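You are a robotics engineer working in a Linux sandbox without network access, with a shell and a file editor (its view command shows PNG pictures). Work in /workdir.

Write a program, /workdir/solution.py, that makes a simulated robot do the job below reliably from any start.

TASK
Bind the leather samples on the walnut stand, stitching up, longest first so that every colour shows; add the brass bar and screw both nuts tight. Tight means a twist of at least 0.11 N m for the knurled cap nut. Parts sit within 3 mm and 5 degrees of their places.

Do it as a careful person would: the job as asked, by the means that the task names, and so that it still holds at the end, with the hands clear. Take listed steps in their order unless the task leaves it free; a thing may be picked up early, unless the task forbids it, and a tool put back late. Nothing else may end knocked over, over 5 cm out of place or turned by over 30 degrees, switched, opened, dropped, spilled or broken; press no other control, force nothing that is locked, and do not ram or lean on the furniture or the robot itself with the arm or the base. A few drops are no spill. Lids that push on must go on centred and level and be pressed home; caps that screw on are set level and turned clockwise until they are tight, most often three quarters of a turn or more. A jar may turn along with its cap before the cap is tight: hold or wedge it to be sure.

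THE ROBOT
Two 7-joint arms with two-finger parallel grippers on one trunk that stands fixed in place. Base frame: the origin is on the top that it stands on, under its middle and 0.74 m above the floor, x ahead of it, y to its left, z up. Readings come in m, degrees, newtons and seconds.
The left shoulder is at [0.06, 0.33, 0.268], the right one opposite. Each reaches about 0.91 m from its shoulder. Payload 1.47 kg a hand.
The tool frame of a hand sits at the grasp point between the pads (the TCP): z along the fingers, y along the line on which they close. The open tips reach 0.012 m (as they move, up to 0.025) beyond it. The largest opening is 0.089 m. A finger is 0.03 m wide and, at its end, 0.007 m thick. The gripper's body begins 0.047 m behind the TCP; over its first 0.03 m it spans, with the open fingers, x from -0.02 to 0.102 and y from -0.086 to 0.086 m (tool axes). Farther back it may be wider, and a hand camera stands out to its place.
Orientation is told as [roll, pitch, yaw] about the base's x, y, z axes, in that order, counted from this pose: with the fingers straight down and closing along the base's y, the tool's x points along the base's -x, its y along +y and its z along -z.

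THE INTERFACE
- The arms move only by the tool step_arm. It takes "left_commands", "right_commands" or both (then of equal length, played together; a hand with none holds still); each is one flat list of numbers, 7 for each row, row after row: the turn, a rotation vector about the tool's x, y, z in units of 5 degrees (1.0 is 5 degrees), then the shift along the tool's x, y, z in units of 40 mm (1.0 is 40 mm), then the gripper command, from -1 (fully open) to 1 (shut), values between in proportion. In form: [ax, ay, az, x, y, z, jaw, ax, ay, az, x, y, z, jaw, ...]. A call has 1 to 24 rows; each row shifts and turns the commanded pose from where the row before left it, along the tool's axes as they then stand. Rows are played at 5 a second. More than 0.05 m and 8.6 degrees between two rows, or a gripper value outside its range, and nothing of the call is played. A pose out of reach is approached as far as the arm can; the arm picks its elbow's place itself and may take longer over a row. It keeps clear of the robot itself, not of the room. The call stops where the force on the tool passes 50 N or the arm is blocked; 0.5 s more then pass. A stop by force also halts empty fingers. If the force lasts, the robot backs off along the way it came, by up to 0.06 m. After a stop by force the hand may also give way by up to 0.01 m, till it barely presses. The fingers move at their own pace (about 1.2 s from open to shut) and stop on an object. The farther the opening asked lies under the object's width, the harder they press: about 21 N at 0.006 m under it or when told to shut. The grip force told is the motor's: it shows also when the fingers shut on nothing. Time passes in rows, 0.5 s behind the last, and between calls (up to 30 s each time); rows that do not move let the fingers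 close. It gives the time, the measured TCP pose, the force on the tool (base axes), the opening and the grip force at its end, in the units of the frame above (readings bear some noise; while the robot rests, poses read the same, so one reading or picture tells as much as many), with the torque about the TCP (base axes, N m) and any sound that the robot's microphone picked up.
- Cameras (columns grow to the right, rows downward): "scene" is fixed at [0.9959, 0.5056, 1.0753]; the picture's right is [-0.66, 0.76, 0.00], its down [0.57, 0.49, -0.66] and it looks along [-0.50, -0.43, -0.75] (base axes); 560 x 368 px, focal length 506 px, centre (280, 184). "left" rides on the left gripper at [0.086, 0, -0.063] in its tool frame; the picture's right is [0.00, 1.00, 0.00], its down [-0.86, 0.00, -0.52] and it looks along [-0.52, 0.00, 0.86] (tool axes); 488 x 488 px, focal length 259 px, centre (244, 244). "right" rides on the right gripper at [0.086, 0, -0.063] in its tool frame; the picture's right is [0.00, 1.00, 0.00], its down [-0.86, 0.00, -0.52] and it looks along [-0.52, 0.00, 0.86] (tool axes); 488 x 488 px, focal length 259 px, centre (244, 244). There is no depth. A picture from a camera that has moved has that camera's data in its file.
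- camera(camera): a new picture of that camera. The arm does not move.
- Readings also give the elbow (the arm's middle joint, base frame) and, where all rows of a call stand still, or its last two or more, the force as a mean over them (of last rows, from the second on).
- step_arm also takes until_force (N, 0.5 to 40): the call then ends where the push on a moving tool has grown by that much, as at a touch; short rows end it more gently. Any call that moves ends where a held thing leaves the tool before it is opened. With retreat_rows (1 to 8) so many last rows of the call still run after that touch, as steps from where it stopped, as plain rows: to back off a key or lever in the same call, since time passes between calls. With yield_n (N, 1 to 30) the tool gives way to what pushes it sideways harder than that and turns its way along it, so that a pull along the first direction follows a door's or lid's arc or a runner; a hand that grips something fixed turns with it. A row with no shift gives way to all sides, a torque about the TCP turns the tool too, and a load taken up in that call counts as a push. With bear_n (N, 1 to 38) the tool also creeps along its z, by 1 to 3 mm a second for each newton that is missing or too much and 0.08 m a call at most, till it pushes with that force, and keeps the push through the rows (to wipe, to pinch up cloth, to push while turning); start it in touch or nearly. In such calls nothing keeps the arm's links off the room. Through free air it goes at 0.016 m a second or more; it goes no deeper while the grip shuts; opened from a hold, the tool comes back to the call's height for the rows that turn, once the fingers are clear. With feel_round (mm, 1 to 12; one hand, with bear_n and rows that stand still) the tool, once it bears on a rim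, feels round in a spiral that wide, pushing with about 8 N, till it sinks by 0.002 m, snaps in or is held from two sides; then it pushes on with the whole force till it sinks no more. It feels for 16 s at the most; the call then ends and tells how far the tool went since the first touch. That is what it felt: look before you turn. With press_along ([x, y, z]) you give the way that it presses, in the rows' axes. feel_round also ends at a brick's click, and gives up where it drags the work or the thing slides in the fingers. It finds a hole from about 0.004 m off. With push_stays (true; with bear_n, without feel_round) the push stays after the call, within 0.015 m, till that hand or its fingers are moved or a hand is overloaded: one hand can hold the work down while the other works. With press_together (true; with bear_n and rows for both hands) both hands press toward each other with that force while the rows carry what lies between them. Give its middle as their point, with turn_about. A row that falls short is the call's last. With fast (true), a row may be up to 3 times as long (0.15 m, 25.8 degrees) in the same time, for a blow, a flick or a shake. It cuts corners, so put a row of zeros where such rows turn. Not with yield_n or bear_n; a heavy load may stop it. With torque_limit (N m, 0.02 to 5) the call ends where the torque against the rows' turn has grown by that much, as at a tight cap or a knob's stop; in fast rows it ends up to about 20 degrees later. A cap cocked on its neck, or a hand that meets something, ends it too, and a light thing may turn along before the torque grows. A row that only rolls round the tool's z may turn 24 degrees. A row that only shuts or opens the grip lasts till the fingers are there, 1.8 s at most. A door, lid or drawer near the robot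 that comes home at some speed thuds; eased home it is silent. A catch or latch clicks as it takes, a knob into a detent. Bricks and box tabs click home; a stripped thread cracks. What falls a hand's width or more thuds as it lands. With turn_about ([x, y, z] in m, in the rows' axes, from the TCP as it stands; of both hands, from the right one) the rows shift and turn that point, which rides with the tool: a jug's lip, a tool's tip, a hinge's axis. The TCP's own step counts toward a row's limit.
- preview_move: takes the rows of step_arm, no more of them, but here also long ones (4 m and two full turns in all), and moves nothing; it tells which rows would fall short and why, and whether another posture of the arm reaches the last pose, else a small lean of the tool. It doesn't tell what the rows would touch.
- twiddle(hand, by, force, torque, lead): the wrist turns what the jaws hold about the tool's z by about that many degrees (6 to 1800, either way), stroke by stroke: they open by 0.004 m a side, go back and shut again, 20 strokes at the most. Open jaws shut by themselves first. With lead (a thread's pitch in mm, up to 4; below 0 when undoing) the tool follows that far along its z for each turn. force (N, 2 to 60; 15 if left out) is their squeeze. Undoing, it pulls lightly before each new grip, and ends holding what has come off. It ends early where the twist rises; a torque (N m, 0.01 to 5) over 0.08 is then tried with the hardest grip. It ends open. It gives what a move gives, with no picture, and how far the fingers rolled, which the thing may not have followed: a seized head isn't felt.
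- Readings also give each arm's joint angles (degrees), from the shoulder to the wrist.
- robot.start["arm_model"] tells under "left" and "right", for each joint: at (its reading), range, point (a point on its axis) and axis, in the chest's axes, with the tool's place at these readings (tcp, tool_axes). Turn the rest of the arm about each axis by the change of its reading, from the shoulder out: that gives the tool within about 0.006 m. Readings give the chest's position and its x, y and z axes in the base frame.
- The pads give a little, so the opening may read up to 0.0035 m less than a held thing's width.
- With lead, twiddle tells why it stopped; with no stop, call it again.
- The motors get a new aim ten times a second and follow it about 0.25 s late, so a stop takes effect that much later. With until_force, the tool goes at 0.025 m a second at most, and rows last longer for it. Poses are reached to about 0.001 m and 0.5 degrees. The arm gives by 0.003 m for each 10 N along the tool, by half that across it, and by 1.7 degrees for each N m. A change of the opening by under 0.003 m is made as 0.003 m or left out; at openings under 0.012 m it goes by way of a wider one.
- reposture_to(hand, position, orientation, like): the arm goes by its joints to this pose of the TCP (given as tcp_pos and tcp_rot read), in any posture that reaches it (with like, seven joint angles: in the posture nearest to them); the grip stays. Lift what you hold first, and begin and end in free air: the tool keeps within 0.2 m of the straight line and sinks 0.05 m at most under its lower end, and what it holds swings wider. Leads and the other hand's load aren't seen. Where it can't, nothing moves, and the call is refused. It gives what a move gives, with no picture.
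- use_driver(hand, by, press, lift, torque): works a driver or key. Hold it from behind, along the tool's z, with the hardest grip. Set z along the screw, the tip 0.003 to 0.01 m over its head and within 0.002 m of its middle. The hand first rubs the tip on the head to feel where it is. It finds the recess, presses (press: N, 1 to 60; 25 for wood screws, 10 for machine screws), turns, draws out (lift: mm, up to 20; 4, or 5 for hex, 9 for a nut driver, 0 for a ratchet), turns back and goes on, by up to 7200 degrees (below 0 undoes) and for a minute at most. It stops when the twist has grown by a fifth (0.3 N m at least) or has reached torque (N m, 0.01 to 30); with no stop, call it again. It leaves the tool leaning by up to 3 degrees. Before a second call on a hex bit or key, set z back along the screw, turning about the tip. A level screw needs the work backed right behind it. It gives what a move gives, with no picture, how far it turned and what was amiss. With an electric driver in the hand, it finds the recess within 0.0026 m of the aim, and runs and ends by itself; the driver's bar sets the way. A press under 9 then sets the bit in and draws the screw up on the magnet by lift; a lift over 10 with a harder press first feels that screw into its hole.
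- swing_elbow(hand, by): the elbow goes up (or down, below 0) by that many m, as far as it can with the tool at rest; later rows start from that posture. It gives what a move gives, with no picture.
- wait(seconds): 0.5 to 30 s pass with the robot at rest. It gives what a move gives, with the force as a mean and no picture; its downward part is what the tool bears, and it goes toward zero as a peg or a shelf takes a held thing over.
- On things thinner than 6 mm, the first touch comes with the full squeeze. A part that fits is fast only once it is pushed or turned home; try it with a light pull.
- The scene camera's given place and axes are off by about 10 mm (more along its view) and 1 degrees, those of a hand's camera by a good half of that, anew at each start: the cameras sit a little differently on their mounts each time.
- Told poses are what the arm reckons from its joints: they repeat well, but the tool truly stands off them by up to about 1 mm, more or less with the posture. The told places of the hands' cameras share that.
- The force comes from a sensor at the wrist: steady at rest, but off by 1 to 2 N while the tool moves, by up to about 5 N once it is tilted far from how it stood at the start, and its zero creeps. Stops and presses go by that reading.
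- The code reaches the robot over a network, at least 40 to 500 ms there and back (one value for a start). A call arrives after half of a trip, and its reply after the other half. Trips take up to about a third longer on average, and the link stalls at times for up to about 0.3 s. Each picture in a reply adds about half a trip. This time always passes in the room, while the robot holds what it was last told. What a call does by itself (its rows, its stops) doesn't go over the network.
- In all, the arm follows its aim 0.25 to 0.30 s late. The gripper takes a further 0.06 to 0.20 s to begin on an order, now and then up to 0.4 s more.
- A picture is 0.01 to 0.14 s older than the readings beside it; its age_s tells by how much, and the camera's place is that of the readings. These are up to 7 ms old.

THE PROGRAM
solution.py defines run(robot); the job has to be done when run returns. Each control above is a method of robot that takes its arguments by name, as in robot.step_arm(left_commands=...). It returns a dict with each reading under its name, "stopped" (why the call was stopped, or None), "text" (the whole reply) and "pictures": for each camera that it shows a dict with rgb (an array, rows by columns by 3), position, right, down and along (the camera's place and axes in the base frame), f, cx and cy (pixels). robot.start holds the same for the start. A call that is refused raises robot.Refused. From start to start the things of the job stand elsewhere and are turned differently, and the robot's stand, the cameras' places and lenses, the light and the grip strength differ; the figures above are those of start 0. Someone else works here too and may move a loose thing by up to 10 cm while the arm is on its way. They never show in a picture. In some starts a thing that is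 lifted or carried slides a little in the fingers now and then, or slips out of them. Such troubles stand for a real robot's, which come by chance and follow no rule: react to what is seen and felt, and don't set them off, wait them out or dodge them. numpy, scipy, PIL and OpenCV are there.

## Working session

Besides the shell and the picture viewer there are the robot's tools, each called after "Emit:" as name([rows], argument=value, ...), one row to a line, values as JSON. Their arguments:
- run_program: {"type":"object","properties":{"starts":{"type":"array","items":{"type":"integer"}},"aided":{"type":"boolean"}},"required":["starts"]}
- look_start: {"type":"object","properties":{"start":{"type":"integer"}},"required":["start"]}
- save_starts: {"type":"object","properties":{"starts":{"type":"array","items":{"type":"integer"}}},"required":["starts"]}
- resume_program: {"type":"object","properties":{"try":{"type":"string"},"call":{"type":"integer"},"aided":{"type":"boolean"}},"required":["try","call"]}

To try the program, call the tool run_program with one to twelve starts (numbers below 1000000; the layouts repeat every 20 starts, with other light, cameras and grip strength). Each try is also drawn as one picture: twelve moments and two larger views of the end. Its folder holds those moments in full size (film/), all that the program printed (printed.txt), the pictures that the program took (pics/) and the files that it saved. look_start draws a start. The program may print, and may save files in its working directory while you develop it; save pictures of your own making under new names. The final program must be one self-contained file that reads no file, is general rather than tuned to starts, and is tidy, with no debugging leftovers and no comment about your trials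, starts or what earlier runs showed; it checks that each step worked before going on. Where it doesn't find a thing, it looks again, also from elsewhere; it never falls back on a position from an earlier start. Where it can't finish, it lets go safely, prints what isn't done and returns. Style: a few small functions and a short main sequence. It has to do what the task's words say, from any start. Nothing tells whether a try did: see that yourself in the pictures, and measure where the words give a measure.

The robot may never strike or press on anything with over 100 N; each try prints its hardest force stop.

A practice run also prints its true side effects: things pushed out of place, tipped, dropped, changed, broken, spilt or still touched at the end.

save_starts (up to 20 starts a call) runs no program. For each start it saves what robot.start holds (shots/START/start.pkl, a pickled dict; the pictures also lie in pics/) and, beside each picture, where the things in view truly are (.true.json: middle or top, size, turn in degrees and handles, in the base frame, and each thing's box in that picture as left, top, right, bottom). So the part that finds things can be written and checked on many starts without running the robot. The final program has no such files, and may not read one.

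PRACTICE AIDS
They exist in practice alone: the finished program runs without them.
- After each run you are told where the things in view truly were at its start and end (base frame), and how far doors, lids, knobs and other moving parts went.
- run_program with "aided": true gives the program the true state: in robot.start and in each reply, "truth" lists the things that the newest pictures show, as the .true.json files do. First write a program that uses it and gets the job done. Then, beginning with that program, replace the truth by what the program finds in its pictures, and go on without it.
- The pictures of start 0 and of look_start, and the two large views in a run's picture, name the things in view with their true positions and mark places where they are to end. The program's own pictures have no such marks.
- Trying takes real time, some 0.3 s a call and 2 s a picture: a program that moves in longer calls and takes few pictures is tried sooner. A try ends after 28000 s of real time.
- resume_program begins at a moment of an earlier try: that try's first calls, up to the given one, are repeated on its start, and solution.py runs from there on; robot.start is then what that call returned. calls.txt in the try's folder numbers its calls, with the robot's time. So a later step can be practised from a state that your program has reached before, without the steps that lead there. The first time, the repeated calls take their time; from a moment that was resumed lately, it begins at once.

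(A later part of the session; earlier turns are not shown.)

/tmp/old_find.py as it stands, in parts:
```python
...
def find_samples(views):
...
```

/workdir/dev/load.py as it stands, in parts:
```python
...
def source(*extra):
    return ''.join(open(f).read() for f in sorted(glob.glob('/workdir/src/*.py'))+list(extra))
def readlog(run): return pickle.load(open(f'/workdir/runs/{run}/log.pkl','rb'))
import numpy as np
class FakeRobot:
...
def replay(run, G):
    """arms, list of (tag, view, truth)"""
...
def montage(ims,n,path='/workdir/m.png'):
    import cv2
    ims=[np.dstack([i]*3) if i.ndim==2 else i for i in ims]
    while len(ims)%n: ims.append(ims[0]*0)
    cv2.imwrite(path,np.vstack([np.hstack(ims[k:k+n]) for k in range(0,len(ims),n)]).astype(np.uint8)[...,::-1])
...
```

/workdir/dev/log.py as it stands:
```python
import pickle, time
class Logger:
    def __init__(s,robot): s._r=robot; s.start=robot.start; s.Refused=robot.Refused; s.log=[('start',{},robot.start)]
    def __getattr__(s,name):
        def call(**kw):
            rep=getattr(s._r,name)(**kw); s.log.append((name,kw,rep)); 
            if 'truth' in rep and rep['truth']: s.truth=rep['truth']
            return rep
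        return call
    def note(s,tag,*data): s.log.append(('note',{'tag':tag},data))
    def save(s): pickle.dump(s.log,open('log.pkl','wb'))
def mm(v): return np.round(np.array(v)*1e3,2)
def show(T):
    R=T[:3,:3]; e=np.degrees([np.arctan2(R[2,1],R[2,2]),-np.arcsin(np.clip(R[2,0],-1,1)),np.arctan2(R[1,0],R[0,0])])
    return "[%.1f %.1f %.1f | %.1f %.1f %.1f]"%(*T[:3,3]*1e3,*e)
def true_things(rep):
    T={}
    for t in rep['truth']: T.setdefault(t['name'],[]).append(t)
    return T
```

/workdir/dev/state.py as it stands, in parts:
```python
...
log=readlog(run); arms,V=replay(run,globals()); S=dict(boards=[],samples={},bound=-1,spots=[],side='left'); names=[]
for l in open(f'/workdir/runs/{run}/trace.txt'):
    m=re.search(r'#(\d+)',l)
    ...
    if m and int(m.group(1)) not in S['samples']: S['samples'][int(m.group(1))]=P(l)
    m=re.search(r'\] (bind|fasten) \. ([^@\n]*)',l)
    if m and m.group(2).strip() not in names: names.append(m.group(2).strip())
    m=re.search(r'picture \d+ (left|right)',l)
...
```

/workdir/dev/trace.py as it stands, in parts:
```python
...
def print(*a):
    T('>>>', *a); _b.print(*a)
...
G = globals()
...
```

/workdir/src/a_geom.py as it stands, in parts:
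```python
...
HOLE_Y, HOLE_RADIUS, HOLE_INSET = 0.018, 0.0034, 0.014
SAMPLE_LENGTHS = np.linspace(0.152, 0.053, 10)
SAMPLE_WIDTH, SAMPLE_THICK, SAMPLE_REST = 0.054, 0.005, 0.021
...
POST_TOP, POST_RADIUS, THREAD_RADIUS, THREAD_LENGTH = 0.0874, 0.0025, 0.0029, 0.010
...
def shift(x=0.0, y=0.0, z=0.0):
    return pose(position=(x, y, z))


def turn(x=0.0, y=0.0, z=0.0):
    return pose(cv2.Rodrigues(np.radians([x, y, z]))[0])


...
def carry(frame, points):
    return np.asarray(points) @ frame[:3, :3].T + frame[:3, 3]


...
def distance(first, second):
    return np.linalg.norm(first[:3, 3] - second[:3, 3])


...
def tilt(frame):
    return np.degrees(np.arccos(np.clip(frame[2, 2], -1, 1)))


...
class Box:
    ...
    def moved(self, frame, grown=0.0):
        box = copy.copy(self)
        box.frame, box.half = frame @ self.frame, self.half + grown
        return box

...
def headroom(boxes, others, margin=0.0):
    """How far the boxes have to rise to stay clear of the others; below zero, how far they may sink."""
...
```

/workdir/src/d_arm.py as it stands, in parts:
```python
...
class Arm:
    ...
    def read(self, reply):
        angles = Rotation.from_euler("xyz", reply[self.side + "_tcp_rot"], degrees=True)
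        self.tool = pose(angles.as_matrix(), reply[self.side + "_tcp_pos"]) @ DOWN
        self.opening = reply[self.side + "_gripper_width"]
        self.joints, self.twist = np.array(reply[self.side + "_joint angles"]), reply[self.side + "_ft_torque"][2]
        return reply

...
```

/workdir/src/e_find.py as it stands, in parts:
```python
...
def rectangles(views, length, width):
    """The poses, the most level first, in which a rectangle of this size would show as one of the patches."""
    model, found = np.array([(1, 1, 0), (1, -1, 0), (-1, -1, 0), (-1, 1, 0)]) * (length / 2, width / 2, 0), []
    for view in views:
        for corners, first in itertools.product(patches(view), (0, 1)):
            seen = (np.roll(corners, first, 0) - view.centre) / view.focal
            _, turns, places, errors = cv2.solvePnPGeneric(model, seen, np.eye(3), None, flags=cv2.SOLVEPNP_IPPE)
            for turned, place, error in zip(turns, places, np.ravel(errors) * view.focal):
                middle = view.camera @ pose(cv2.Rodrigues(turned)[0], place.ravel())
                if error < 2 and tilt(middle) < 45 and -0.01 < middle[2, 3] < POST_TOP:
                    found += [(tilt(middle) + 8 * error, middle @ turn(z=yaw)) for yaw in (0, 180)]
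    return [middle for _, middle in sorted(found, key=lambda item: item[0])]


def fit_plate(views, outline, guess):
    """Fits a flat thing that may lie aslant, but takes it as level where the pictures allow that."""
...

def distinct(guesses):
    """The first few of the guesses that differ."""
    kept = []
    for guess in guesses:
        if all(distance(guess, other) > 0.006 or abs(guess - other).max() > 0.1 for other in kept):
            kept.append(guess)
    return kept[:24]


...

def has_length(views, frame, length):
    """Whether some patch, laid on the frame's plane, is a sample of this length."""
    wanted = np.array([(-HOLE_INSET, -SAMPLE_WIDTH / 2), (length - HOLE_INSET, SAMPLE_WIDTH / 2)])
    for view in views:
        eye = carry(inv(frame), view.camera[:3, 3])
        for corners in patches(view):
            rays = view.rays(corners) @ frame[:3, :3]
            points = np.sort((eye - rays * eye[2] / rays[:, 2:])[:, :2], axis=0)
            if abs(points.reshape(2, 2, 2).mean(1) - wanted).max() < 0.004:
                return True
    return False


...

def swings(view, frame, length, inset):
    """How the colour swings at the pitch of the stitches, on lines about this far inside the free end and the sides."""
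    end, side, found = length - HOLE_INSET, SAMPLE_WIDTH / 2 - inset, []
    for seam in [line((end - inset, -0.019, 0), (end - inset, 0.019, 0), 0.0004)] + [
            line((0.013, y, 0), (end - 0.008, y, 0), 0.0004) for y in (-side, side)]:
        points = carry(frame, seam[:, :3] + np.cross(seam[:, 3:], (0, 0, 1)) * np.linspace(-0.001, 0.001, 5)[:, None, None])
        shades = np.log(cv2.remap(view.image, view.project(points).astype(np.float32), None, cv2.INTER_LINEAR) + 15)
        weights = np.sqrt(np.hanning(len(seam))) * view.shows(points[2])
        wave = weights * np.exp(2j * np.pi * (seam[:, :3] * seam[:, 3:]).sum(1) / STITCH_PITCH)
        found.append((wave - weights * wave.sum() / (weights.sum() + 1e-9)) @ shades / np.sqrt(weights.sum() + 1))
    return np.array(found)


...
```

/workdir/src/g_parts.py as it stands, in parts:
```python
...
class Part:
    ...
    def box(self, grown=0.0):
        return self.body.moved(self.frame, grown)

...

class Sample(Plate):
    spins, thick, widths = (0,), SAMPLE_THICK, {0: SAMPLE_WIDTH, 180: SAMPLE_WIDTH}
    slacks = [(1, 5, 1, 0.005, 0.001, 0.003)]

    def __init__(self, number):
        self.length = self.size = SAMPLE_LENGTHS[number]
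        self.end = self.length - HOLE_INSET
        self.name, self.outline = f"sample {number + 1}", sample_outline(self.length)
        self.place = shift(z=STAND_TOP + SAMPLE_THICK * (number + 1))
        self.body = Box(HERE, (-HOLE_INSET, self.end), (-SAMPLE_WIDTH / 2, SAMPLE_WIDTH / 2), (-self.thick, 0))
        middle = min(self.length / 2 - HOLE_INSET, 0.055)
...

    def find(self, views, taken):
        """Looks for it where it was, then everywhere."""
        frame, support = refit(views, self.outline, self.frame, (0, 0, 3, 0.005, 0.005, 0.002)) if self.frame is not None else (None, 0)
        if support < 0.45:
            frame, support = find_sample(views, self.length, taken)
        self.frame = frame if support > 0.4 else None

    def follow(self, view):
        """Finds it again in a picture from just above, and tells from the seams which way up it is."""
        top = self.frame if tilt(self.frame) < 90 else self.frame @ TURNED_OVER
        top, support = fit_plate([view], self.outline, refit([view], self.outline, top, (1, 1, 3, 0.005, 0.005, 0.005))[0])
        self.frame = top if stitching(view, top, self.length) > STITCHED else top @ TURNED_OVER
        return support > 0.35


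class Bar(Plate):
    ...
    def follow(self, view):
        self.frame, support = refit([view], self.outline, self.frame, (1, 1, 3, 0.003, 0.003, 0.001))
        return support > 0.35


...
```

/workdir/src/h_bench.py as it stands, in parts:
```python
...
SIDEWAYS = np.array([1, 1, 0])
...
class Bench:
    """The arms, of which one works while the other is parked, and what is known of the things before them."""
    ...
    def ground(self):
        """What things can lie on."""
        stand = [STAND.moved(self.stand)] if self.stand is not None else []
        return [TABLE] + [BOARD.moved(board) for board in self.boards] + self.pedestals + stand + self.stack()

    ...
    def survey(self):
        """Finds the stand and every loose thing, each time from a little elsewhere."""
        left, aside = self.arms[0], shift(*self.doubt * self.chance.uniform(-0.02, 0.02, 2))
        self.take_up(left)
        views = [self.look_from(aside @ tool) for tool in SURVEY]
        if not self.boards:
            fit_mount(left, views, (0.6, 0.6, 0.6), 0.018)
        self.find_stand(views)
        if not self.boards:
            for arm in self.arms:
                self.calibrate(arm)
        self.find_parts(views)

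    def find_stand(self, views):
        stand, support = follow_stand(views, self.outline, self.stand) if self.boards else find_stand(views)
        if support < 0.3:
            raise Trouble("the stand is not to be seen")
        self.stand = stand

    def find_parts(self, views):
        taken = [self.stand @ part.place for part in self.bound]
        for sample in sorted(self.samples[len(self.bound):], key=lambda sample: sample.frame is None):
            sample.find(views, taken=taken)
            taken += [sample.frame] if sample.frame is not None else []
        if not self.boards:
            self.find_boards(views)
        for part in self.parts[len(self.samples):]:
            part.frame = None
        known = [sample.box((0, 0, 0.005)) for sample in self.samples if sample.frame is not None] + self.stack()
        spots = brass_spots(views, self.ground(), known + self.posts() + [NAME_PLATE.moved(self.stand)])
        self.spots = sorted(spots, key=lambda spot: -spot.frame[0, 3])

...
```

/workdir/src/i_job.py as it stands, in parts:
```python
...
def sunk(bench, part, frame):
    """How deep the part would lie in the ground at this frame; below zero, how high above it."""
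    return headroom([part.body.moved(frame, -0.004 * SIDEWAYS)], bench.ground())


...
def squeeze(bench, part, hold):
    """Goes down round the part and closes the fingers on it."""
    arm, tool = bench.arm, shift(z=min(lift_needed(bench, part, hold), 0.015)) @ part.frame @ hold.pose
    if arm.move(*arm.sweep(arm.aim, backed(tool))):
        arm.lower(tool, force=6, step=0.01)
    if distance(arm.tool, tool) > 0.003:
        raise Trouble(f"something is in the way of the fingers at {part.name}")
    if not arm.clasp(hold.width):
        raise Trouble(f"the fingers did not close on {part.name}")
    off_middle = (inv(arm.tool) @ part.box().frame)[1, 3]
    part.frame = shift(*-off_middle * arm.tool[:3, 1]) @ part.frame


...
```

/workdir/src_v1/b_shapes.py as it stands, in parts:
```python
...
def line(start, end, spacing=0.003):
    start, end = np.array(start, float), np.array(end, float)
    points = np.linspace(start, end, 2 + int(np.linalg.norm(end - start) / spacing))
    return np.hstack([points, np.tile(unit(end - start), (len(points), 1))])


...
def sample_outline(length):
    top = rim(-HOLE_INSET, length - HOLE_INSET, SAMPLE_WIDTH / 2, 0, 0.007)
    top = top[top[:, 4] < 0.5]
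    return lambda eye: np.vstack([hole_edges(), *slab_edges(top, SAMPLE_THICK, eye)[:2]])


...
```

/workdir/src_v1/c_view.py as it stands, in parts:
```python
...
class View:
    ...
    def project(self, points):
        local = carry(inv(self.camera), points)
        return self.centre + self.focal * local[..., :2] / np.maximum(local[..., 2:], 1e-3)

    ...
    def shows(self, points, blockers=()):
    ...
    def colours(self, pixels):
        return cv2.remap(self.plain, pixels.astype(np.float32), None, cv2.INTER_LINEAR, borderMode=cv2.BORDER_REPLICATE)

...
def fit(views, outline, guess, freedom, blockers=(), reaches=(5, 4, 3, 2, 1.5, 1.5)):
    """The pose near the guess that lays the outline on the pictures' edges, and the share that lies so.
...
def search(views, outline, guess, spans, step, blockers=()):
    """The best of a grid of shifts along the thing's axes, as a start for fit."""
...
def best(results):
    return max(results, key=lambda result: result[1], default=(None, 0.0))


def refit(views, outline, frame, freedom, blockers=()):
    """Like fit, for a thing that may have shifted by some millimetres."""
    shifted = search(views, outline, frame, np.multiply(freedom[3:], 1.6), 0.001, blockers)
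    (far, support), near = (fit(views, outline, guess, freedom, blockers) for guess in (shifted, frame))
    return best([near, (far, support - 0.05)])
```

View /workdir/m.png

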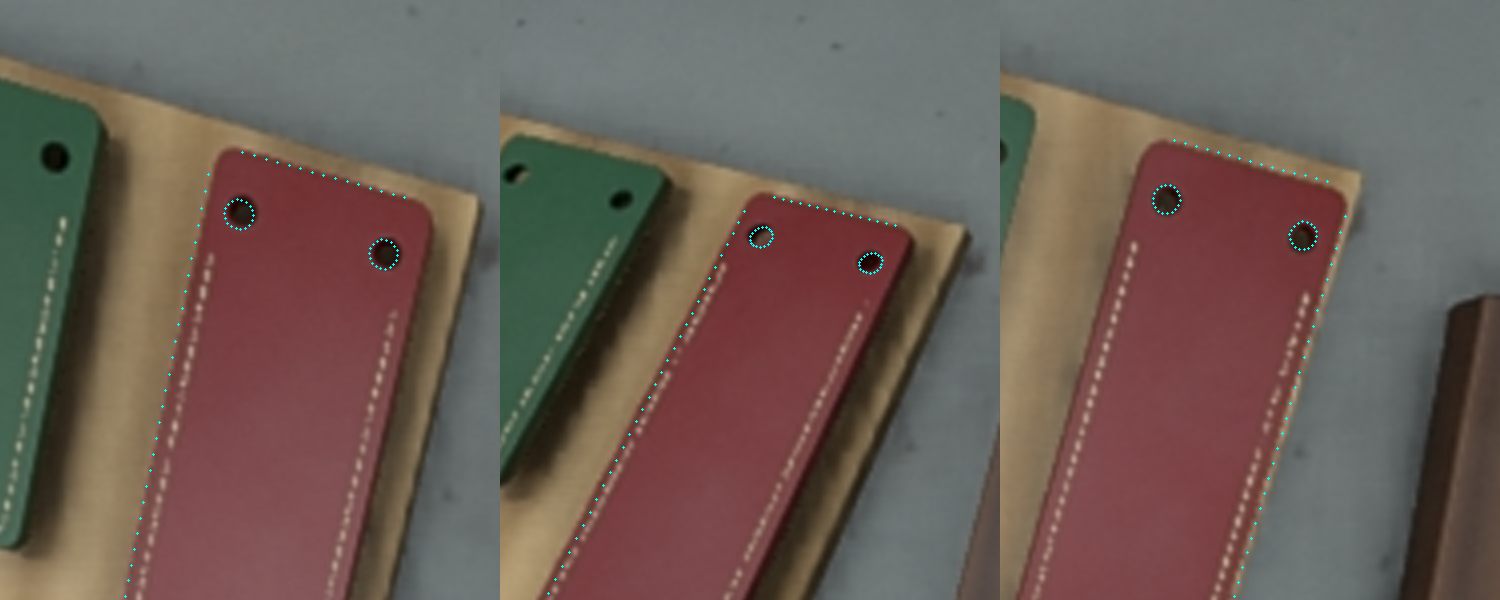

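```bash
cd /workdir && cat > dev/surveys.py <<'EOF'
"""collects the surveys of the logged runs: (run, views, truth, number of parts bound)"""
import re,glob,os
from dev.load import *
def surveys(G,runs):
    for run in runs:
        if not os.path.exists(f'/workdir/runs/{run}/log.pkl'): continue
        arms,V=replay(run,G); firsts=[]; want=False; names=[]
        for l in open(f'/workdir/runs/{run}/trace.txt'):
            m=re.search(r'\] (bind|fasten) \. ([^@\n]*)',l)
            if m and m.group(2).strip() not in names: names.append(m.group(2).strip())
            if re.search(r'\] survey',l): want=True
            m=re.search(r'picture (\d+)',l)
            if m and want: firsts.append((int(m.group(1))-1,max(0,len(names)-1))); want=False
        for f,bound in firsts:
            six=V[f:f+6]
            if len(six)==6 and all(G['distance'](v.tool,t)<0.05 for (_,v,_),t in zip(six,G['SURVEY'])):
                truth={(t['name'],tuple(t['centre']) if 'nut' in t['name'] or 'board' in t['name'] else 0):t for _,_,T in six for t in (T or [])}
                yield run,f,[v for _,v,_ in six],list(truth.values()),bound
ALL=sorted(os.path.basename(p) for p in glob.glob('/workdir/runs/019*')+glob.glob('/workdir/runs/021*'))
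EOF
cat > /tmp/t6.py <<'EOF'
import sys,re,time; sys.path.insert(0,'/workdir')
from dev.surveys import *
exec(source('/workdir/dev/log.py'))
def contrast(view, frame, x):
    strips = np.array([line((x + d, -0.018, 0), (x + d, 0.018, 0))[:, :3] for d in np.linspace(-0.003, 0.003, 7)])
    shades = np.median(np.log(view.colours(view.project(carry(frame, strips))) + 12), axis=1)
    return np.linalg.norm(shades[3:] - shades[:-3], axis=1).max()
def one(run):
    out=[]
    for run,f,views,truth,bound in surveys(globals(),[run]):
        if f: continue
        for t in truth:
            if 'leather' not in t['name']: continue
            L=max(t['size']); c=np.array(t['centre'])
            fr,s=best(fit(views,sample_outline(L),shift(*c[:2],0.021)@turn(z=t['yaw']+90+yaw)@shift(HOLE_INSET-L/2),(0,0,3,.005,.005,.002)) for yaw in (0,180))
            def C(l): return [contrast(v,fr,l-HOLE_INSET) for v in views if v.shows(carry(fr,line((l-HOLE_INSET,-.018,0),(l-HOLE_INSET,.018,0))[:,:3])).mean()>.8] or [np.nan]
            inner=[C(l) for l in SAMPLE_LENGTHS if l<L-0.005]
            out.append((run,t['name'][:6],L,s,len(C(L)),np.median(C(L)),np.min(C(L)),max([np.median(c) for c in inner],default=0),max([np.min(c) for c in inner],default=0)))
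    return out
from multiprocessing import Pool
R=[x for o in Pool(4).map(one,ALL) for x in o]
print(len(R))
for k,name,rev in ((3,'support',0),(5,'end med',0),(7,'inner med',1),(8,'inner min',1)):
    print(name)
    for r in sorted(R,key=lambda r:r[k],reverse=rev)[:5]: print('  ',*[f'{x:.3f}' if isinstance(x,(float,np.floating)) else x for x in r])
EOF
nproc; time python /tmp/t6.py
```

```text
2
240
support
   021_start0 red le 0.141 0.550 4 0.598 0.520 0.025 0.019
   019_start1 green  0.108 0.589 3 0.441 0.327 0.027 0.020
   019_start14 cream  0.054 0.593 3 0.754 0.731 0 0
   021_start15 cream  0.054 0.593 2 0.931 0.807 0 0
   019_start1 pink l 0.064 0.598 2 0.506 0.413 0.012 0.012
end med
   021_start14 orange 0.097 0.701 3 0.250 0.228 0.020 0.016
   021_start17 orange 0.097 0.811 3 0.250 0.204 0.021 0.018
   019_start14 orange 0.097 0.749 3 0.263 0.227 0.018 0.015
   019_start19 orange 0.097 0.899 3 0.272 0.222 0.024 0.019
   021_start19 orange 0.097 0.790 3 0.273 0.199 0.037 0.016
inner med
   021_start19 black  0.152 0.801 3 0.546 0.511 0.052 0.049
   019_start19 blue l 0.130 0.863 2 0.559 0.515 0.050 0.035
   019_start3 blue l 0.130 0.817 2 0.555 0.502 0.050 0.050
   019_start19 red le 0.141 0.793 4 0.490 0.356 0.048 0.028
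   019_start6 black  0.152 0.910 3 0.766 0.612 0.048 0.029
inner min
   019_start3 blue l 0.130 0.817 2 0.555 0.502 0.050 0.050
   021_start19 black  0.152 0.801 3 0.546 0.511 0.052 0.049
   019_start9 blue l 0.130 0.821 1 0.506 0.506 0.046 0.046
   021_start14 blue l 0.130 0.826 2 0.539 0.519 0.044 0.044
   021_start8 yellow 0.075 0.850 1 0.484 0.484 0.042 0.042
real	0m17.546s
user	0m28.448s
sys	0m5.500s
```

```bash
cd /workdir && cp -r src src_v2 && cat > /tmp/sub.py <<'EOF'
def sub(f,a,b):
    p='/workdir/src/'+[x for x in __import__('os').listdir('/workdir/src') if x.startswith(f)][0]; s=open(p).read()
    assert s.count(a)==1,(f,s.count(a),a[:60]); open(p,'w').write(s.replace(a,b))
def cut(f,a,z,b):
    p='/workdir/src/'+[x for x in __import__('os').listdir('/workdir/src') if x.startswith(f)][0]; s=open(p).read()
    assert s.count(a)==1,(f,s.count(a),a[:60]); i=s.index(a); j=s.index(z,i) if z else len(s); open(p,'w').write(s[:i]+b+s[j:])
EOF
cat > /tmp/e1.py <<'EOF'
exec(open('/tmp/sub.py').read())
cut('e_','def has_length','def swings','''def contrast(views, frame, x):
    """How much the colour changes across a plate at this x, in the pictures that show it there."""
    strips = carry(frame, [line((x + step, -0.018, 0), (x + step, 0.018, 0))[:, :3] for step in np.linspace(-0.003, 0.003, 7)])
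    shades = [np.median(np.log(view.colours(view.project(strips)) + 12), axis=1) for view in views if view.shows(strips[3]).mean() > 0.7]
    return np.median([np.linalg.norm(shade[3:] - shade[:-3], axis=1).max() for shade in shades] or 0)


def has_length(views, frame, length):
    """Whether the colour that lies round the holes ends at this length, and not at a shorter one."""
    *inside, end = (contrast(views, frame, other - HOLE_INSET) for other in SAMPLE_LENGTHS[SAMPLE_LENGTHS <= length][::-1])
    return max(inside, default=0) < min(end / 2, 0.2) and end > 0.1


def fit_sample(views, length, is_vacant):
    """The vacant poses in which a sample of this length fits the pictures, each with its support."""
    guesses = [middle @ shift(HOLE_INSET - length / 2) for middle in rectangles(views, length, SAMPLE_WIDTH)]
    results = [fit_plate(views, sample_outline(length), guess) for guess in distinct(filter(is_vacant, guesses))]
    return [(frame, support) for frame, support in results if support > 0.4 and has_length(views, frame, length)]


''')
cut('g_','        strips = np.array','\n\nclass Sample','''        return support > 0.3 and distance(frame, place) < 0.004 and contrast([view], place, self.end) > 0.15
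''')
cut('g_','    def find(self, views, taken):','    def follow(self, view):','''    def confirm(self, views):
        """Forgets where it lay unless it still shows there."""
        if self.frame is not None:
            frame, support = refit(views, self.outline, self.frame, (0, 0, 3, 0.005, 0.005, 0.002))
            self.frame = frame if support > 0.45 else None

''')
cut('h_','    def find_parts(self, views):','        if not self.boards:','''    def find_samples(self, views):
        """Looks for the loose samples where they were, then everywhere; the clearest sighting counts first."""
        def is_vacant(frame):
            taken = [self.stand @ sample.place if sample in self.bound else sample.frame for sample in self.samples]
            return all(other is None or distance(frame, other) > 0.015 for other in taken)

        found = []
        for sample in self.samples:
            sample.confirm(views)
        for sample in self.samples[len(self.bound):]:
            if sample.frame is None:
                found += [(support - 0.2 * (abs(frame[2, 3] - SAMPLE_REST) > 0.004), frame, sample)
                          for frame, support in fit_sample(views, sample.length, is_vacant)]
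        for _, frame, sample in sorted(found, key=lambda sighting: -sighting[0]):
            if sample.frame is None and is_vacant(frame):
                sample.frame = frame

    def find_parts(self, views):
        self.find_samples(views)
''')
EOF
python /tmp/e1.py; cat > /tmp/t7.py <<'EOF'
import sys,re,time; sys.path.insert(0,'/workdir')
from dev.surveys import *
exec(source('/workdir/dev/log.py'))
def one(run):
    out=[]
    stand=None
    for run,f,views,truth,bound in surveys(globals(),[run]):
        if bound>9: continue
        if f==0 or stand is None:
            b=Bench(FakeRobot(readlog(run)[0][2])); b.stand=stand=find_stand(views)[0]
        b.bound=b.parts[:bound]
        for s in b.bound: s.frame=None
        if f: b.samples[bound].frame=None
        t0=time.process_time(); b.find_samples(views); line_=f'{run} pic{f} bound{bound} {time.process_time()-t0:.0f}s:'
        for s in b.samples[bound:]:
            t=[t for t in truth if 'leather' in t['name'] and abs(max(t['size'])-s.length)<0.004]
            if not t: line_+=f' {s.name} no truth ({s.frame is not None});'; continue
            t=t[0]
            if s.frame is None: line_+=f" {s.name} MISSING {t['centre']} tilt {t['tilt']};"; continue
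            e=s.box().frame[:3,3]-t['centre']
            if np.linalg.norm(e)>0.004 or abs(tilt(s.frame)-t['tilt'])>2 or (f and s is b.samples[bound]): line_+=f" {s.name} off {mm(e)} tilt {tilt(s.frame):.0f}/{t['tilt']};"
        out.append(line_)
    return out
from multiprocessing import Pool
for o in Pool(2).imap(one,sys.argv[1:] or ALL): print(*o,sep='\n',flush=True)
EOF
time python /tmp/t7.py
```

```text
019_start0 pic0 bound0 13s:
019_start0 pic25 bound4 2s: sample 5 off [-0.1   0.3  -0.35] tilt 0/0;
019_start0 pic32 bound4 2s: sample 5 off [-0.22 -0.08  0.14] tilt 15/15;
019_start0 pic41 bound4 2s: sample 5 off [-0.03  0.65  0.37] tilt 14/15;
019_start0 pic50 bound4 2s: sample 5 off [-0.29  0.98  1.14] tilt 14/14;
019_start0 pic59 bound4 2s: sample 5 off [-0.2   0.62  0.57] tilt 14/14;
019_start1 pic0 bound0 12s: sample 3 off [-0.85  0.44  0.79] tilt 3/0;
019_start1 pic16 bound1 3s: sample 2 off [-0.51 -1.06 -1.83] tilt 0/0; sample 3 off [-0.91  0.48  0.92] tilt 3/0;
019_start1 pic35 bound4 2s: sample 5 off [-0.46 -1.55 -2.34] tilt 0/0;
019_start13 pic0 bound0 13s:
019_start13 pic29 bound4 2s: sample 5 MISSING [0.295, 0.061, 0.042] tilt 0;
019_start14 pic0 bound0 13s:
019_start14 pic31 bound6 2s: sample 7 off [-0.85 -0.63 -0.71] tilt 0/0;
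019_start19 pic0 bound0 12s:
019_start19 pic25 bound4 3s: sample 5 off [ 0.4   0.08 -1.41] tilt 0/0;
019_start2 pic0 bound0 13s:
019_start3 pic0 bound0 14s:
019_start5 pic0 bound0 14s:
019_start5 pic41 bound9 2s: sample 10 off [0.1  0.39 0.7 ] tilt 0/0;
019_start6 pic0 bound0 15s:
019_start7 pic0 bound0 13s:
019_start7 pic22 bound2 3s: sample 3 off [-0.93  0.53 -2.31] tilt 0/0;
019_start8 pic0 bound0 13s:
019_start8 pic16 bound1 3s: sample 2 off [ 0.1  -0.09 -0.6 ] tilt 0/0;
019_start9 pic0 bound0 14s:
019_start9 pic21 bound2 3s: sample 3 off [-0.14  0.33 -1.32] tilt 0/0;
021_start0 pic0 bound0 14s: sample 2 off [-0.15  0.5  -0.82] tilt 6/0;
021_start0 pic15 bound1 3s: sample 2 off [0.18 0.63 0.95] tilt 0/0;
021_start0 pic21 bound1 3s: sample 2 off [-0.21  0.39 -1.26] tilt 0/0;
021_start0 pic27 bound1 3s: sample 2 off [-0.54  0.3  -0.78] tilt 0/0;
021_start0 pic33 bound1 3s: sample 2 off [-0.22  0.31 -0.17] tilt 0/0;
021_start0 pic39 bound1 2s: sample 2 off [-0.52  0.32 -0.78] tilt 0/0;
021_start10 pic0 bound0 13s:
021_start10 pic19 bound2 3s: sample 3 off [-0.16  0.29 -0.71] tilt 0/0;
021_start11 pic0 bound0 13s:
021_start11 pic13 bound0 3s: sample 1 off [0.03 0.25 0.05] tilt 0/0;
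021_start12 pic0 bound0 13s:
021_start14 pic0 bound0 14s:
021_start14 pic17 bound1 3s: sample 2 off [-133.9  -286.64  -13.78] tilt 10/0;
021_start15 pic0 bound0 14s: sample 3 off [ 63.82 383.63  -1.24] tilt 0/0;
021_start15 pic12 bound0 4s: sample 1 off [ 0.64  0.03 -0.49] tilt 0/0; sample 3 off [0.14 1.17 0.91] tilt 3/0;
021_start15 pic31 bound2 3s: sample 3 off [-0.26  0.6  -1.59] tilt 0/0;
021_start16 pic0 bound0 13s:
021_start17 pic0 bound0 13s:
021_start19 pic0 bound0 14s:
021_start3 pic0 bound0 14s:
021_start3 pic19 bound2 3s: sample 3 off [ 1.08  0.24 -0.29] tilt 0/0;
021_start8 pic0 bound0 13s:
021_start8 pic19 bound2 2s: sample 3 off [ 0.25  0.05 -0.47] tilt 0/0;
021_start8 pic48 bound9 1s: sample 10 off [1.56 0.13 1.63] tilt 0/0;
021_start9 pic0 bound0 13s:
021_start9 pic19 bound2 3s: sample 3 off [ 0.11  0.   -1.2 ] tilt 0/0;
021_start9 pic26 bound2 2s: sample 3 off [ 0.62  0.38 -0.22] tilt 21/29;
021_start9 pic34 bound2 2s: sample 3 MISSING [0.342, -0.01, 0.015] tilt 29;
021_start9 pic42 bound2 2s: sample 3 off [-123.43  173.41    2.6 ] tilt 0/29;
021_start9 pic50 bound2 3s: sample 3 off [ 1.01 -0.51  1.32] tilt 26/29;
real	3m48.246s
user	7m11.673s
sys	0m3.855s
```

```bash
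cd /workdir && cat > /tmp/t8.py <<'EOF'
import sys,re,time; sys.path.insert(0,'/workdir')
from dev.surveys import *
exec(source('/workdir/dev/log.py'))
ims=[]
for arg in sys.argv[1:]:
    run,pic,k=arg.split(':'); pic=int(pic); k=int(k)-1
    for run,f,views,truth,bound in surveys(globals(),[run]):
        if f!=pic: continue
        L=SAMPLE_LENGTHS[k]; t=[t for t in truth if 'leather' in t['name'] and abs(max(t['size'])-L)<0.004][0]; print(run,t)
        guesses=[m@shift(HOLE_INSET-L/2) for m in rectangles(views,L,SAMPLE_WIDTH)]
        print(len(guesses),'near truth:',[show(g) for g in guesses if np.linalg.norm((g@shift(L/2-HOLE_INSET))[:3,3]-t['centre'])<0.02][:6])
        for g in distinct(guesses):
            fr,s=fit_plate(views,sample_outline(L),g)
            if s>0.4 and has_length(views,fr,L) or np.linalg.norm((g@shift(L/2-HOLE_INSET))[:3,3]-t['centre'])<0.02:
                print('  ',show(fr),'%.2f'%s,has_length(views,fr,L),np.round([contrast(views,fr,l-HOLE_INSET) for l in SAMPLE_LENGTHS[k:]],2))
        order=sorted(views,key=lambda v:np.linalg.norm(v.project(np.array(t['centre']))-244))
        for v in order[:2]:
            im=v.rgb.copy(); cv2.circle(im,tuple(v.project(np.array(t['centre'])).astype(int).tolist()),4,(0,255,255),1); ims.append(im)
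montage(ims,4)
EOF
python /tmp/t8.py 021_start14:17:2 021_start15:0:3 021_start9:34:3 021_start9:42:3
```

```text
021_start14 {'name': 'red leather sample', 'centre': [0.368, 0.047, 0.027], 'size': [0.054, 0.141, 0.005], 'yaw': -91.0, 'tilt': 0, 'foot_top_z': [0.024, 0.029]}
36 near truth: ['[311.2 47.1 29.4 | 0.7 2.0 -1.5]', '[424.1 44.2 25.4 | -0.7 -2.0 178.5]', '[311.8 46.8 51.1 | -17.1 6.0 0.2]', '[424.1 47.1 39.2 | 17.1 -6.0 -179.8]', '[312.1 47.0 49.8 | -17.1 5.7 -0.1]', '[424.6 46.8 38.5 | 17.1 -5.7 179.9]']
   [311.1 47.6 29.3 | 0.0 -0.0 -0.7] 0.40 False [0.29 0.25 0.05 0.01 0.01 0.02 0.01 0.01 0.02]
   [424.0 46.4 29.1 | -0.0 0.0 179.4] 0.64 True [0.5  0.02 0.02 0.02 0.03 0.02 0.02 0.01 0.03]
   [177.0 -242.0 4.5 | -10.5 -7.4 1.4] 0.48 True [0.45 0.1  0.01 0.02 0.03 0.02 0.   0.02 0.02]
   [313.9 46.7 52.7 | -20.3 9.0 0.7] 0.15 False [0.22 0.15 0.07 0.02 0.01 0.01 0.02 0.02 0.02]
   [424.0 47.6 39.1 | 14.2 -1.9 177.6] 0.31 True [0.44 0.02 0.02 0.02 0.03 0.03 0.02 0.02 0.02]
   [301.0 32.6 7.5 | 1.6 -12.8 8.2] 0.17 True [0.14 0.04 0.01 0.02 0.02 0.01 0.03 0.02 0.03]
   [413.2 46.4 29.2 | 0.0 0.0 179.3] 0.35 False [0.15 0.48 0.02 0.02 0.02 0.03 0.02 0.03 0.02]
   [177.8 -240.9 8.1 | -6.4 -7.7 1.6] 0.55 True [0.37 0.1  0.01 0.02 0.02 0.03 0.   0.02 0.02]
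021_start15 {'name': 'blue leather sample', 'centre': [0.153, -0.226, 0.019], 'size': [0.054, 0.13, 0.005], 'yaw': 93.0, 'tilt': 0, 'foot_top_z': [0.016, 0.021]}
42 near truth: ['[111.2 -227.7 21.8 | -0.5 -9.6 7.3]', '[211.0 -215.0 38.8 | 0.5 9.6 -172.7]', '[96.3 -233.6 0.6 | 0.7 -7.9 6.2]', '[196.8 -222.7 14.6 | -0.7 7.9 -173.8]']
   [267.8 160.3 20.3 | -0.0 0.0 -177.0] 0.42 True [0.17 0.03 0.02 0.03 0.03 0.02 0.01 0.01]
   [267.8 160.3 20.3 | -0.0 0.0 -177.1] 0.43 True [0.17 0.03 0.02 0.03 0.02 0.02 0.01 0.01]
   [111.2 -226.0 24.4 | -3.0 -8.3 6.0] 0.33 True [0.54 0.08 0.02 0.02 0.02 0.01 0.02 0.01]
   [214.0 -215.0 40.2 | 2.5 12.7 -172.3] 0.34 False [0.02 0.02 0.04 0.02 0.01 0.01 0.01 0.03]
   [97.3 -235.6 2.2 | 2.7 -9.7 6.5] 0.39 True [0.12 0.03 0.02 0.02 0.03 0.03 0.01 0.02]
   [197.3 -224.4 15.0 | 6.6 1.5 -176.6] 0.42 True [0.41 0.02 0.03 0.01 0.03 0.01 0.01 0.01]
   [274.8 160.6 20.4 | -0.0 0.0 -177.0] 0.42 True [0.55 0.02 0.03 0.01 0.01 0.02 0.02 0.02]
021_start9 {'name': 'blue leather sample', 'centre': [0.342, -0.01, 0.015], 'size': [0.054, 0.13, 0.005], 'yaw': 92.0, 'tilt': 29, 'foot_top_z': [0.0, 0.03]}
58 near truth: ['[292.5 -12.8 18.1 | 22.9 1.8 1.6]', '[394.4 -9.9 14.9 | -22.9 -1.8 -178.4]', '[297.8 -15.3 26.8 | 36.0 21.7 9.5]', '[391.3 0.5 -10.8 | -36.0 -21.7 -170.5]']
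021_start9 {'name': 'blue leather sample', 'centre': [0.342, -0.01, 0.015], 'size': [0.054, 0.13, 0.005], 'yaw': 92.0, 'tilt': 29, 'foot_top_z': [0.0, 0.03]}
62 near truth: ['[293.0 -18.2 28.7 | 14.2 14.2 10.9]', '[390.1 0.6 3.7 | -14.2 -14.2 -169.1]', '[293.9 -14.0 21.0 | 32.8 -2.7 0.8]', '[395.8 -12.7 25.8 | -32.8 2.7 -179.2]', '[294.2 -24.1 41.4 | 13.9 18.3 11.6]', '[389.0 -4.6 9.3 | -13.9 -18.3 -168.4]']
   [269.5 163.4 20.1 | 0.0 0.0 180.0] 0.46 True [0.69 0.02 0.03 0.02 0.02 0.02 0.03 0.02]
   [269.6 163.4 20.1 | -0.0 0.0 180.0] 0.47 True [0.69 0.02 0.03 0.01 0.02 0.02 0.03 0.02]
```

View /workdir/m.png

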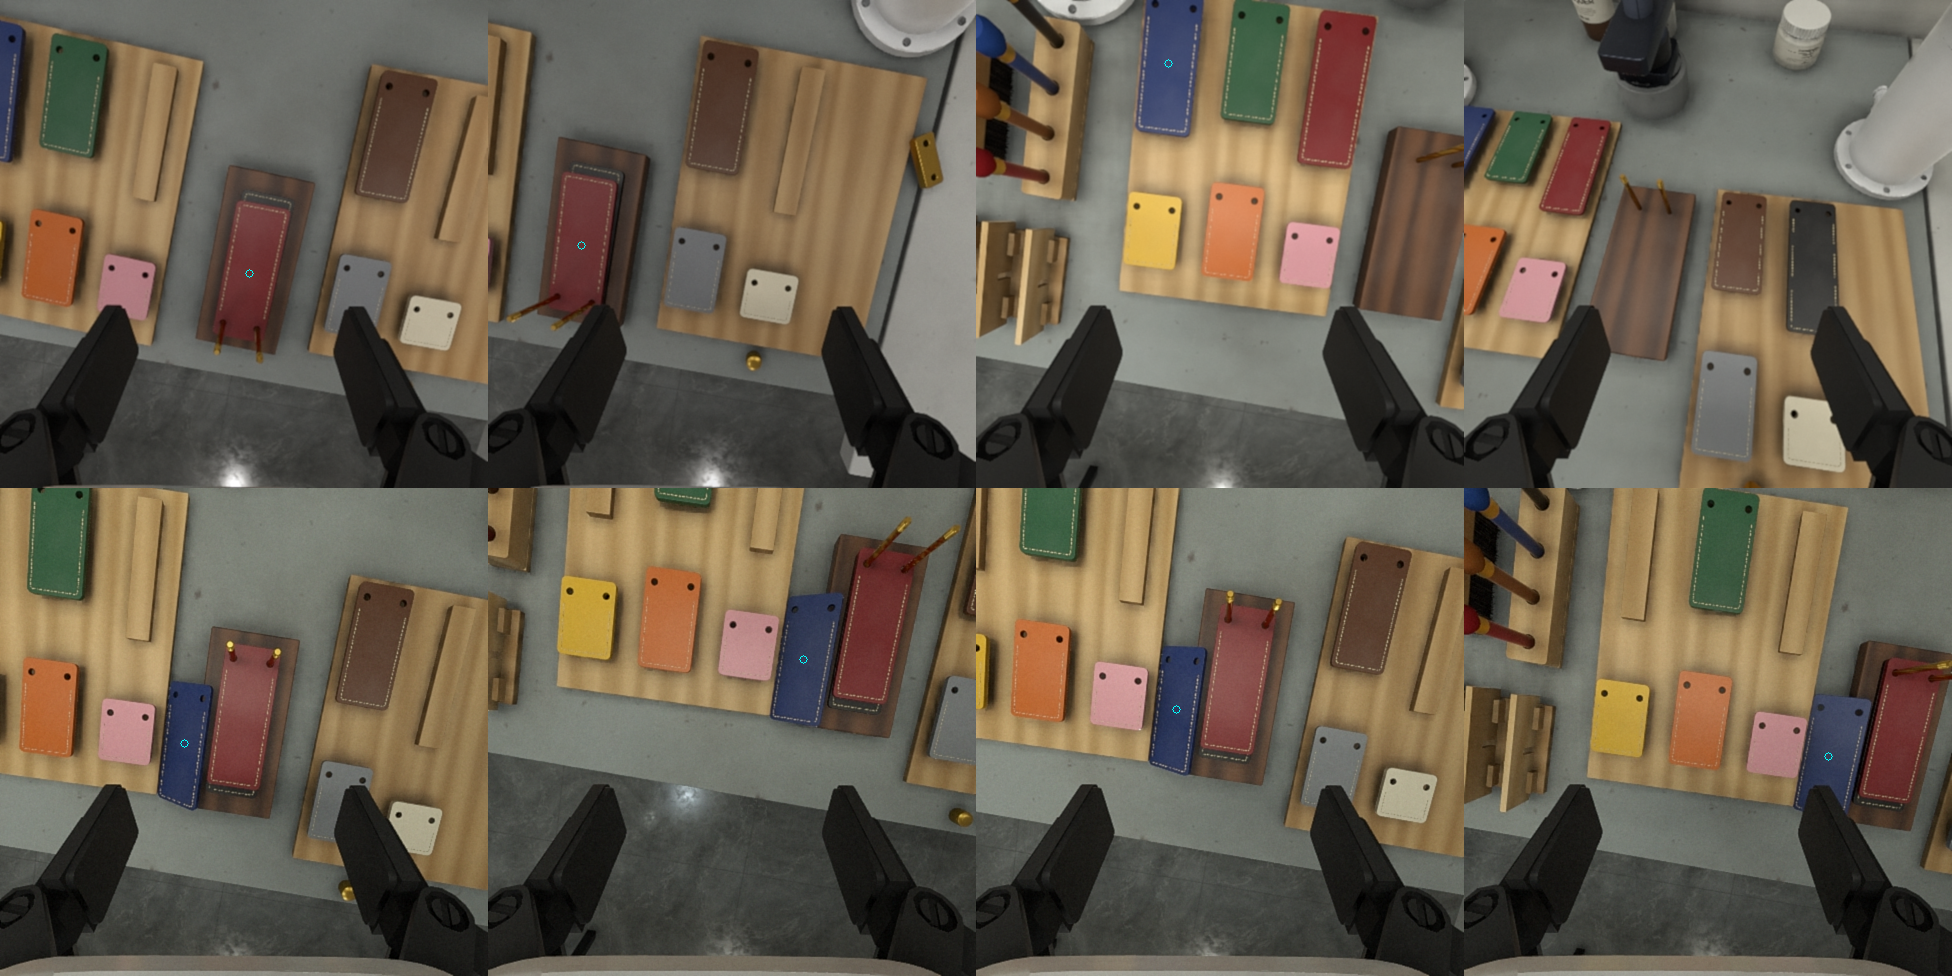

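```bash
cd /workdir && cat > /tmp/e2.py <<'EOF'
exec(open('/tmp/sub.py').read())
sub('e_','return kept[:24]','return kept[:count]')
sub('e_','def distinct(guesses):','def distinct(guesses, count=24):')
sub('e_','tilt(middle) < 45 and -0.01 < middle[2, 3] < POST_TOP:','tilt(middle) < 60 and -0.01 < middle[2, 3] < POST_TOP + 0.01:')
cut('e_','def fit_sample','def swings','''def fit_sample(views, length, is_vacant):
    """The poses in which a sample of this length fits the pictures, each with its support."""
    guesses = [middle @ shift(HOLE_INSET - length / 2) for middle in rectangles(views, length, SAMPLE_WIDTH)]
    results = [fit_plate(views, sample_outline(length), guess) for guess in distinct(filter(is_vacant, guesses), 48)]
    return [(frame, support) for frame, support in results if support > 0.4 and has_length(views, frame, length)]


''')
cut('h_','    def find_samples(self, views):','    def find_parts','''    def sunk(self, part, frame):
        """How deep the part would lie in the ground or in a loose sample at this frame; below zero, how high above."""
        loose = [sample.box(-0.016 * SIDEWAYS) for sample in self.samples if sample.frame is not None and sample is not part]
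        return headroom([part.body.moved(frame, -0.004 * SIDEWAYS)], self.ground() + loose)

    def find_samples(self, views):
        """Looks for the loose samples where they were, then everywhere; the clearest sighting counts first."""
        loose, found = self.samples[len(self.bound):], []
        for sample in loose:
            sample.confirm(views)
        for sample in loose:
            if sample.frame is None:
                sightings = fit_sample(views, sample.length, lambda guess: self.sunk(sample, guess) < 0.025)
                found += [(support - 0.2 * (abs(frame[2, 3] - SAMPLE_REST) > 0.004), frame, sample) for frame, support in sightings]
        for _, frame, sample in sorted(found, key=lambda sighting: -sighting[0]):
            if sample.frame is None and self.sunk(sample, frame) < 0.0035:
                sample.frame = frame

''')
EOF
python /tmp/e2.py; cat /tmp/el.py; grep -E ">>>|NONE" runs/021_start11/trace.txt | cut -c1-160 | head -20; grep -n "twiddle" runs/021_start3/trace.txt | cut -c1-220 | head
```

```text
import sys; sys.path.insert(0,'/workdir')
from dev.load import *
run,side,a,b=sys.argv[1],sys.argv[2],int(sys.argv[3]),int(sys.argv[4])
log=[x for x in readlog(run) if x[0]!='note']; last=None
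for i,(n,kw,r) in list(enumerate(log))[a:b]:
    if side+'_elbow' in r and n not in('preview_move','camera','wait'):
        e=np.array(r[side+'_elbow'])
        if last is None or abs(e-last).max()>0.008 or n=='twiddle':
            print(i,n[:7],np.round(e*1e3).astype(int),np.round(np.array(r[side+'_tcp_pos'])*1e3).astype(int),np.round(r[side+'_tcp_rot']).astype(int),np.round(r[side+'_joint angles']).astype(int)); last=e
[  85.8 #60 cpu   21]   choose 6 -> right NONE
[ 121.5 #75 cpu   22] >>> Trouble: sample 1 is not to be seen.
[ 595.5 #421 cpu   32]   choose 0 -> right NONE
[ 733.1 #508 cpu   40]   choose 6 -> right NONE
[ 855.5 #577 cpu   50] >>> Trouble: the first nut does not get tight.
[ 980.9 #638 cpu   51] >>> Trouble: the first nut does not get tight.
[ 984.4 #641 cpu   51] >>> Trouble: the right arm did not get through.
[1106.0 #704 cpu   52] >>> Trouble: the first nut does not get tight.
[1109.4 #707 cpu   52] >>> Trouble: the right arm did not get through.
[1113.7 #710 cpu   52] >>> Trouble: the right arm did not get through.
[1113.7 #710 cpu   52] >>> Not done: the first nut, the second nut
322:[ 781.0 #517 cpu   44]     use twiddle {'by': 720, 'lead': 1.0, 'torque': 0.125} -> None 720.0 [179.1 39.6 112.3 | 179.4 0.4 177.0] 26.9
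323:[ 831.0 #519 cpu   45]     use twiddle {'by': 720, 'lead': 1.0, 'torque': 0.125} -> None 720.0 [179.0 39.8 109.5 | 179.8 0.2 176.2] 26.1
324:[ 881.2 #521 cpu   45]     use twiddle {'by': 720, 'lead': 1.0, 'torque': 0.125} -> None 720.0 [178.2 39.6 107.1 | 179.8 0.9 176.2] 26.1
325:[ 894.6 #523 cpu   45]     use twiddle {'by': 720, 'lead': 1.0, 'torque': 0.125} -> the twist at the wrist rose to the torque asked for 20.0 [178.7 39.4 107.1 | 179.4 0.9 146.6] 26.1
370:[1056.8 #604 cpu   56]     use twiddle {'by': 720, 'lead': 1.0, 'torque': 0.125} -> the arm was blocked (upper arm on something outside); the commanded pose is now the measured one 608.0 [177.6 75.4 110.8 | 179.7 0.2
371:[1074.2 #606 cpu   56]     use twiddle {'by': 720, 'lead': 1.0, 'torque': 0.125} -> the arm was blocked (upper arm on something outside); the commanded pose is now the measured one 138.0 [176.9 74.8 110.6 | 179.3 0.5
372:[1124.7 #608 cpu   56]     use twiddle {'by': 720, 'lead': 1.0, 'torque': 0.125} -> None 720.0 [174.8 75.4 109.6 | 178.1 0.5 -118.7] 26.1
373:[1181.0 #610 cpu   57]     use twiddle {'by': 720, 'lead': 1.0, 'torque': 0.125} -> the twist at the wrist rose to the torque asked for 592.0 [173.6 75.7 108.5 | -178.7 -0.2 52.6] 26.5
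```

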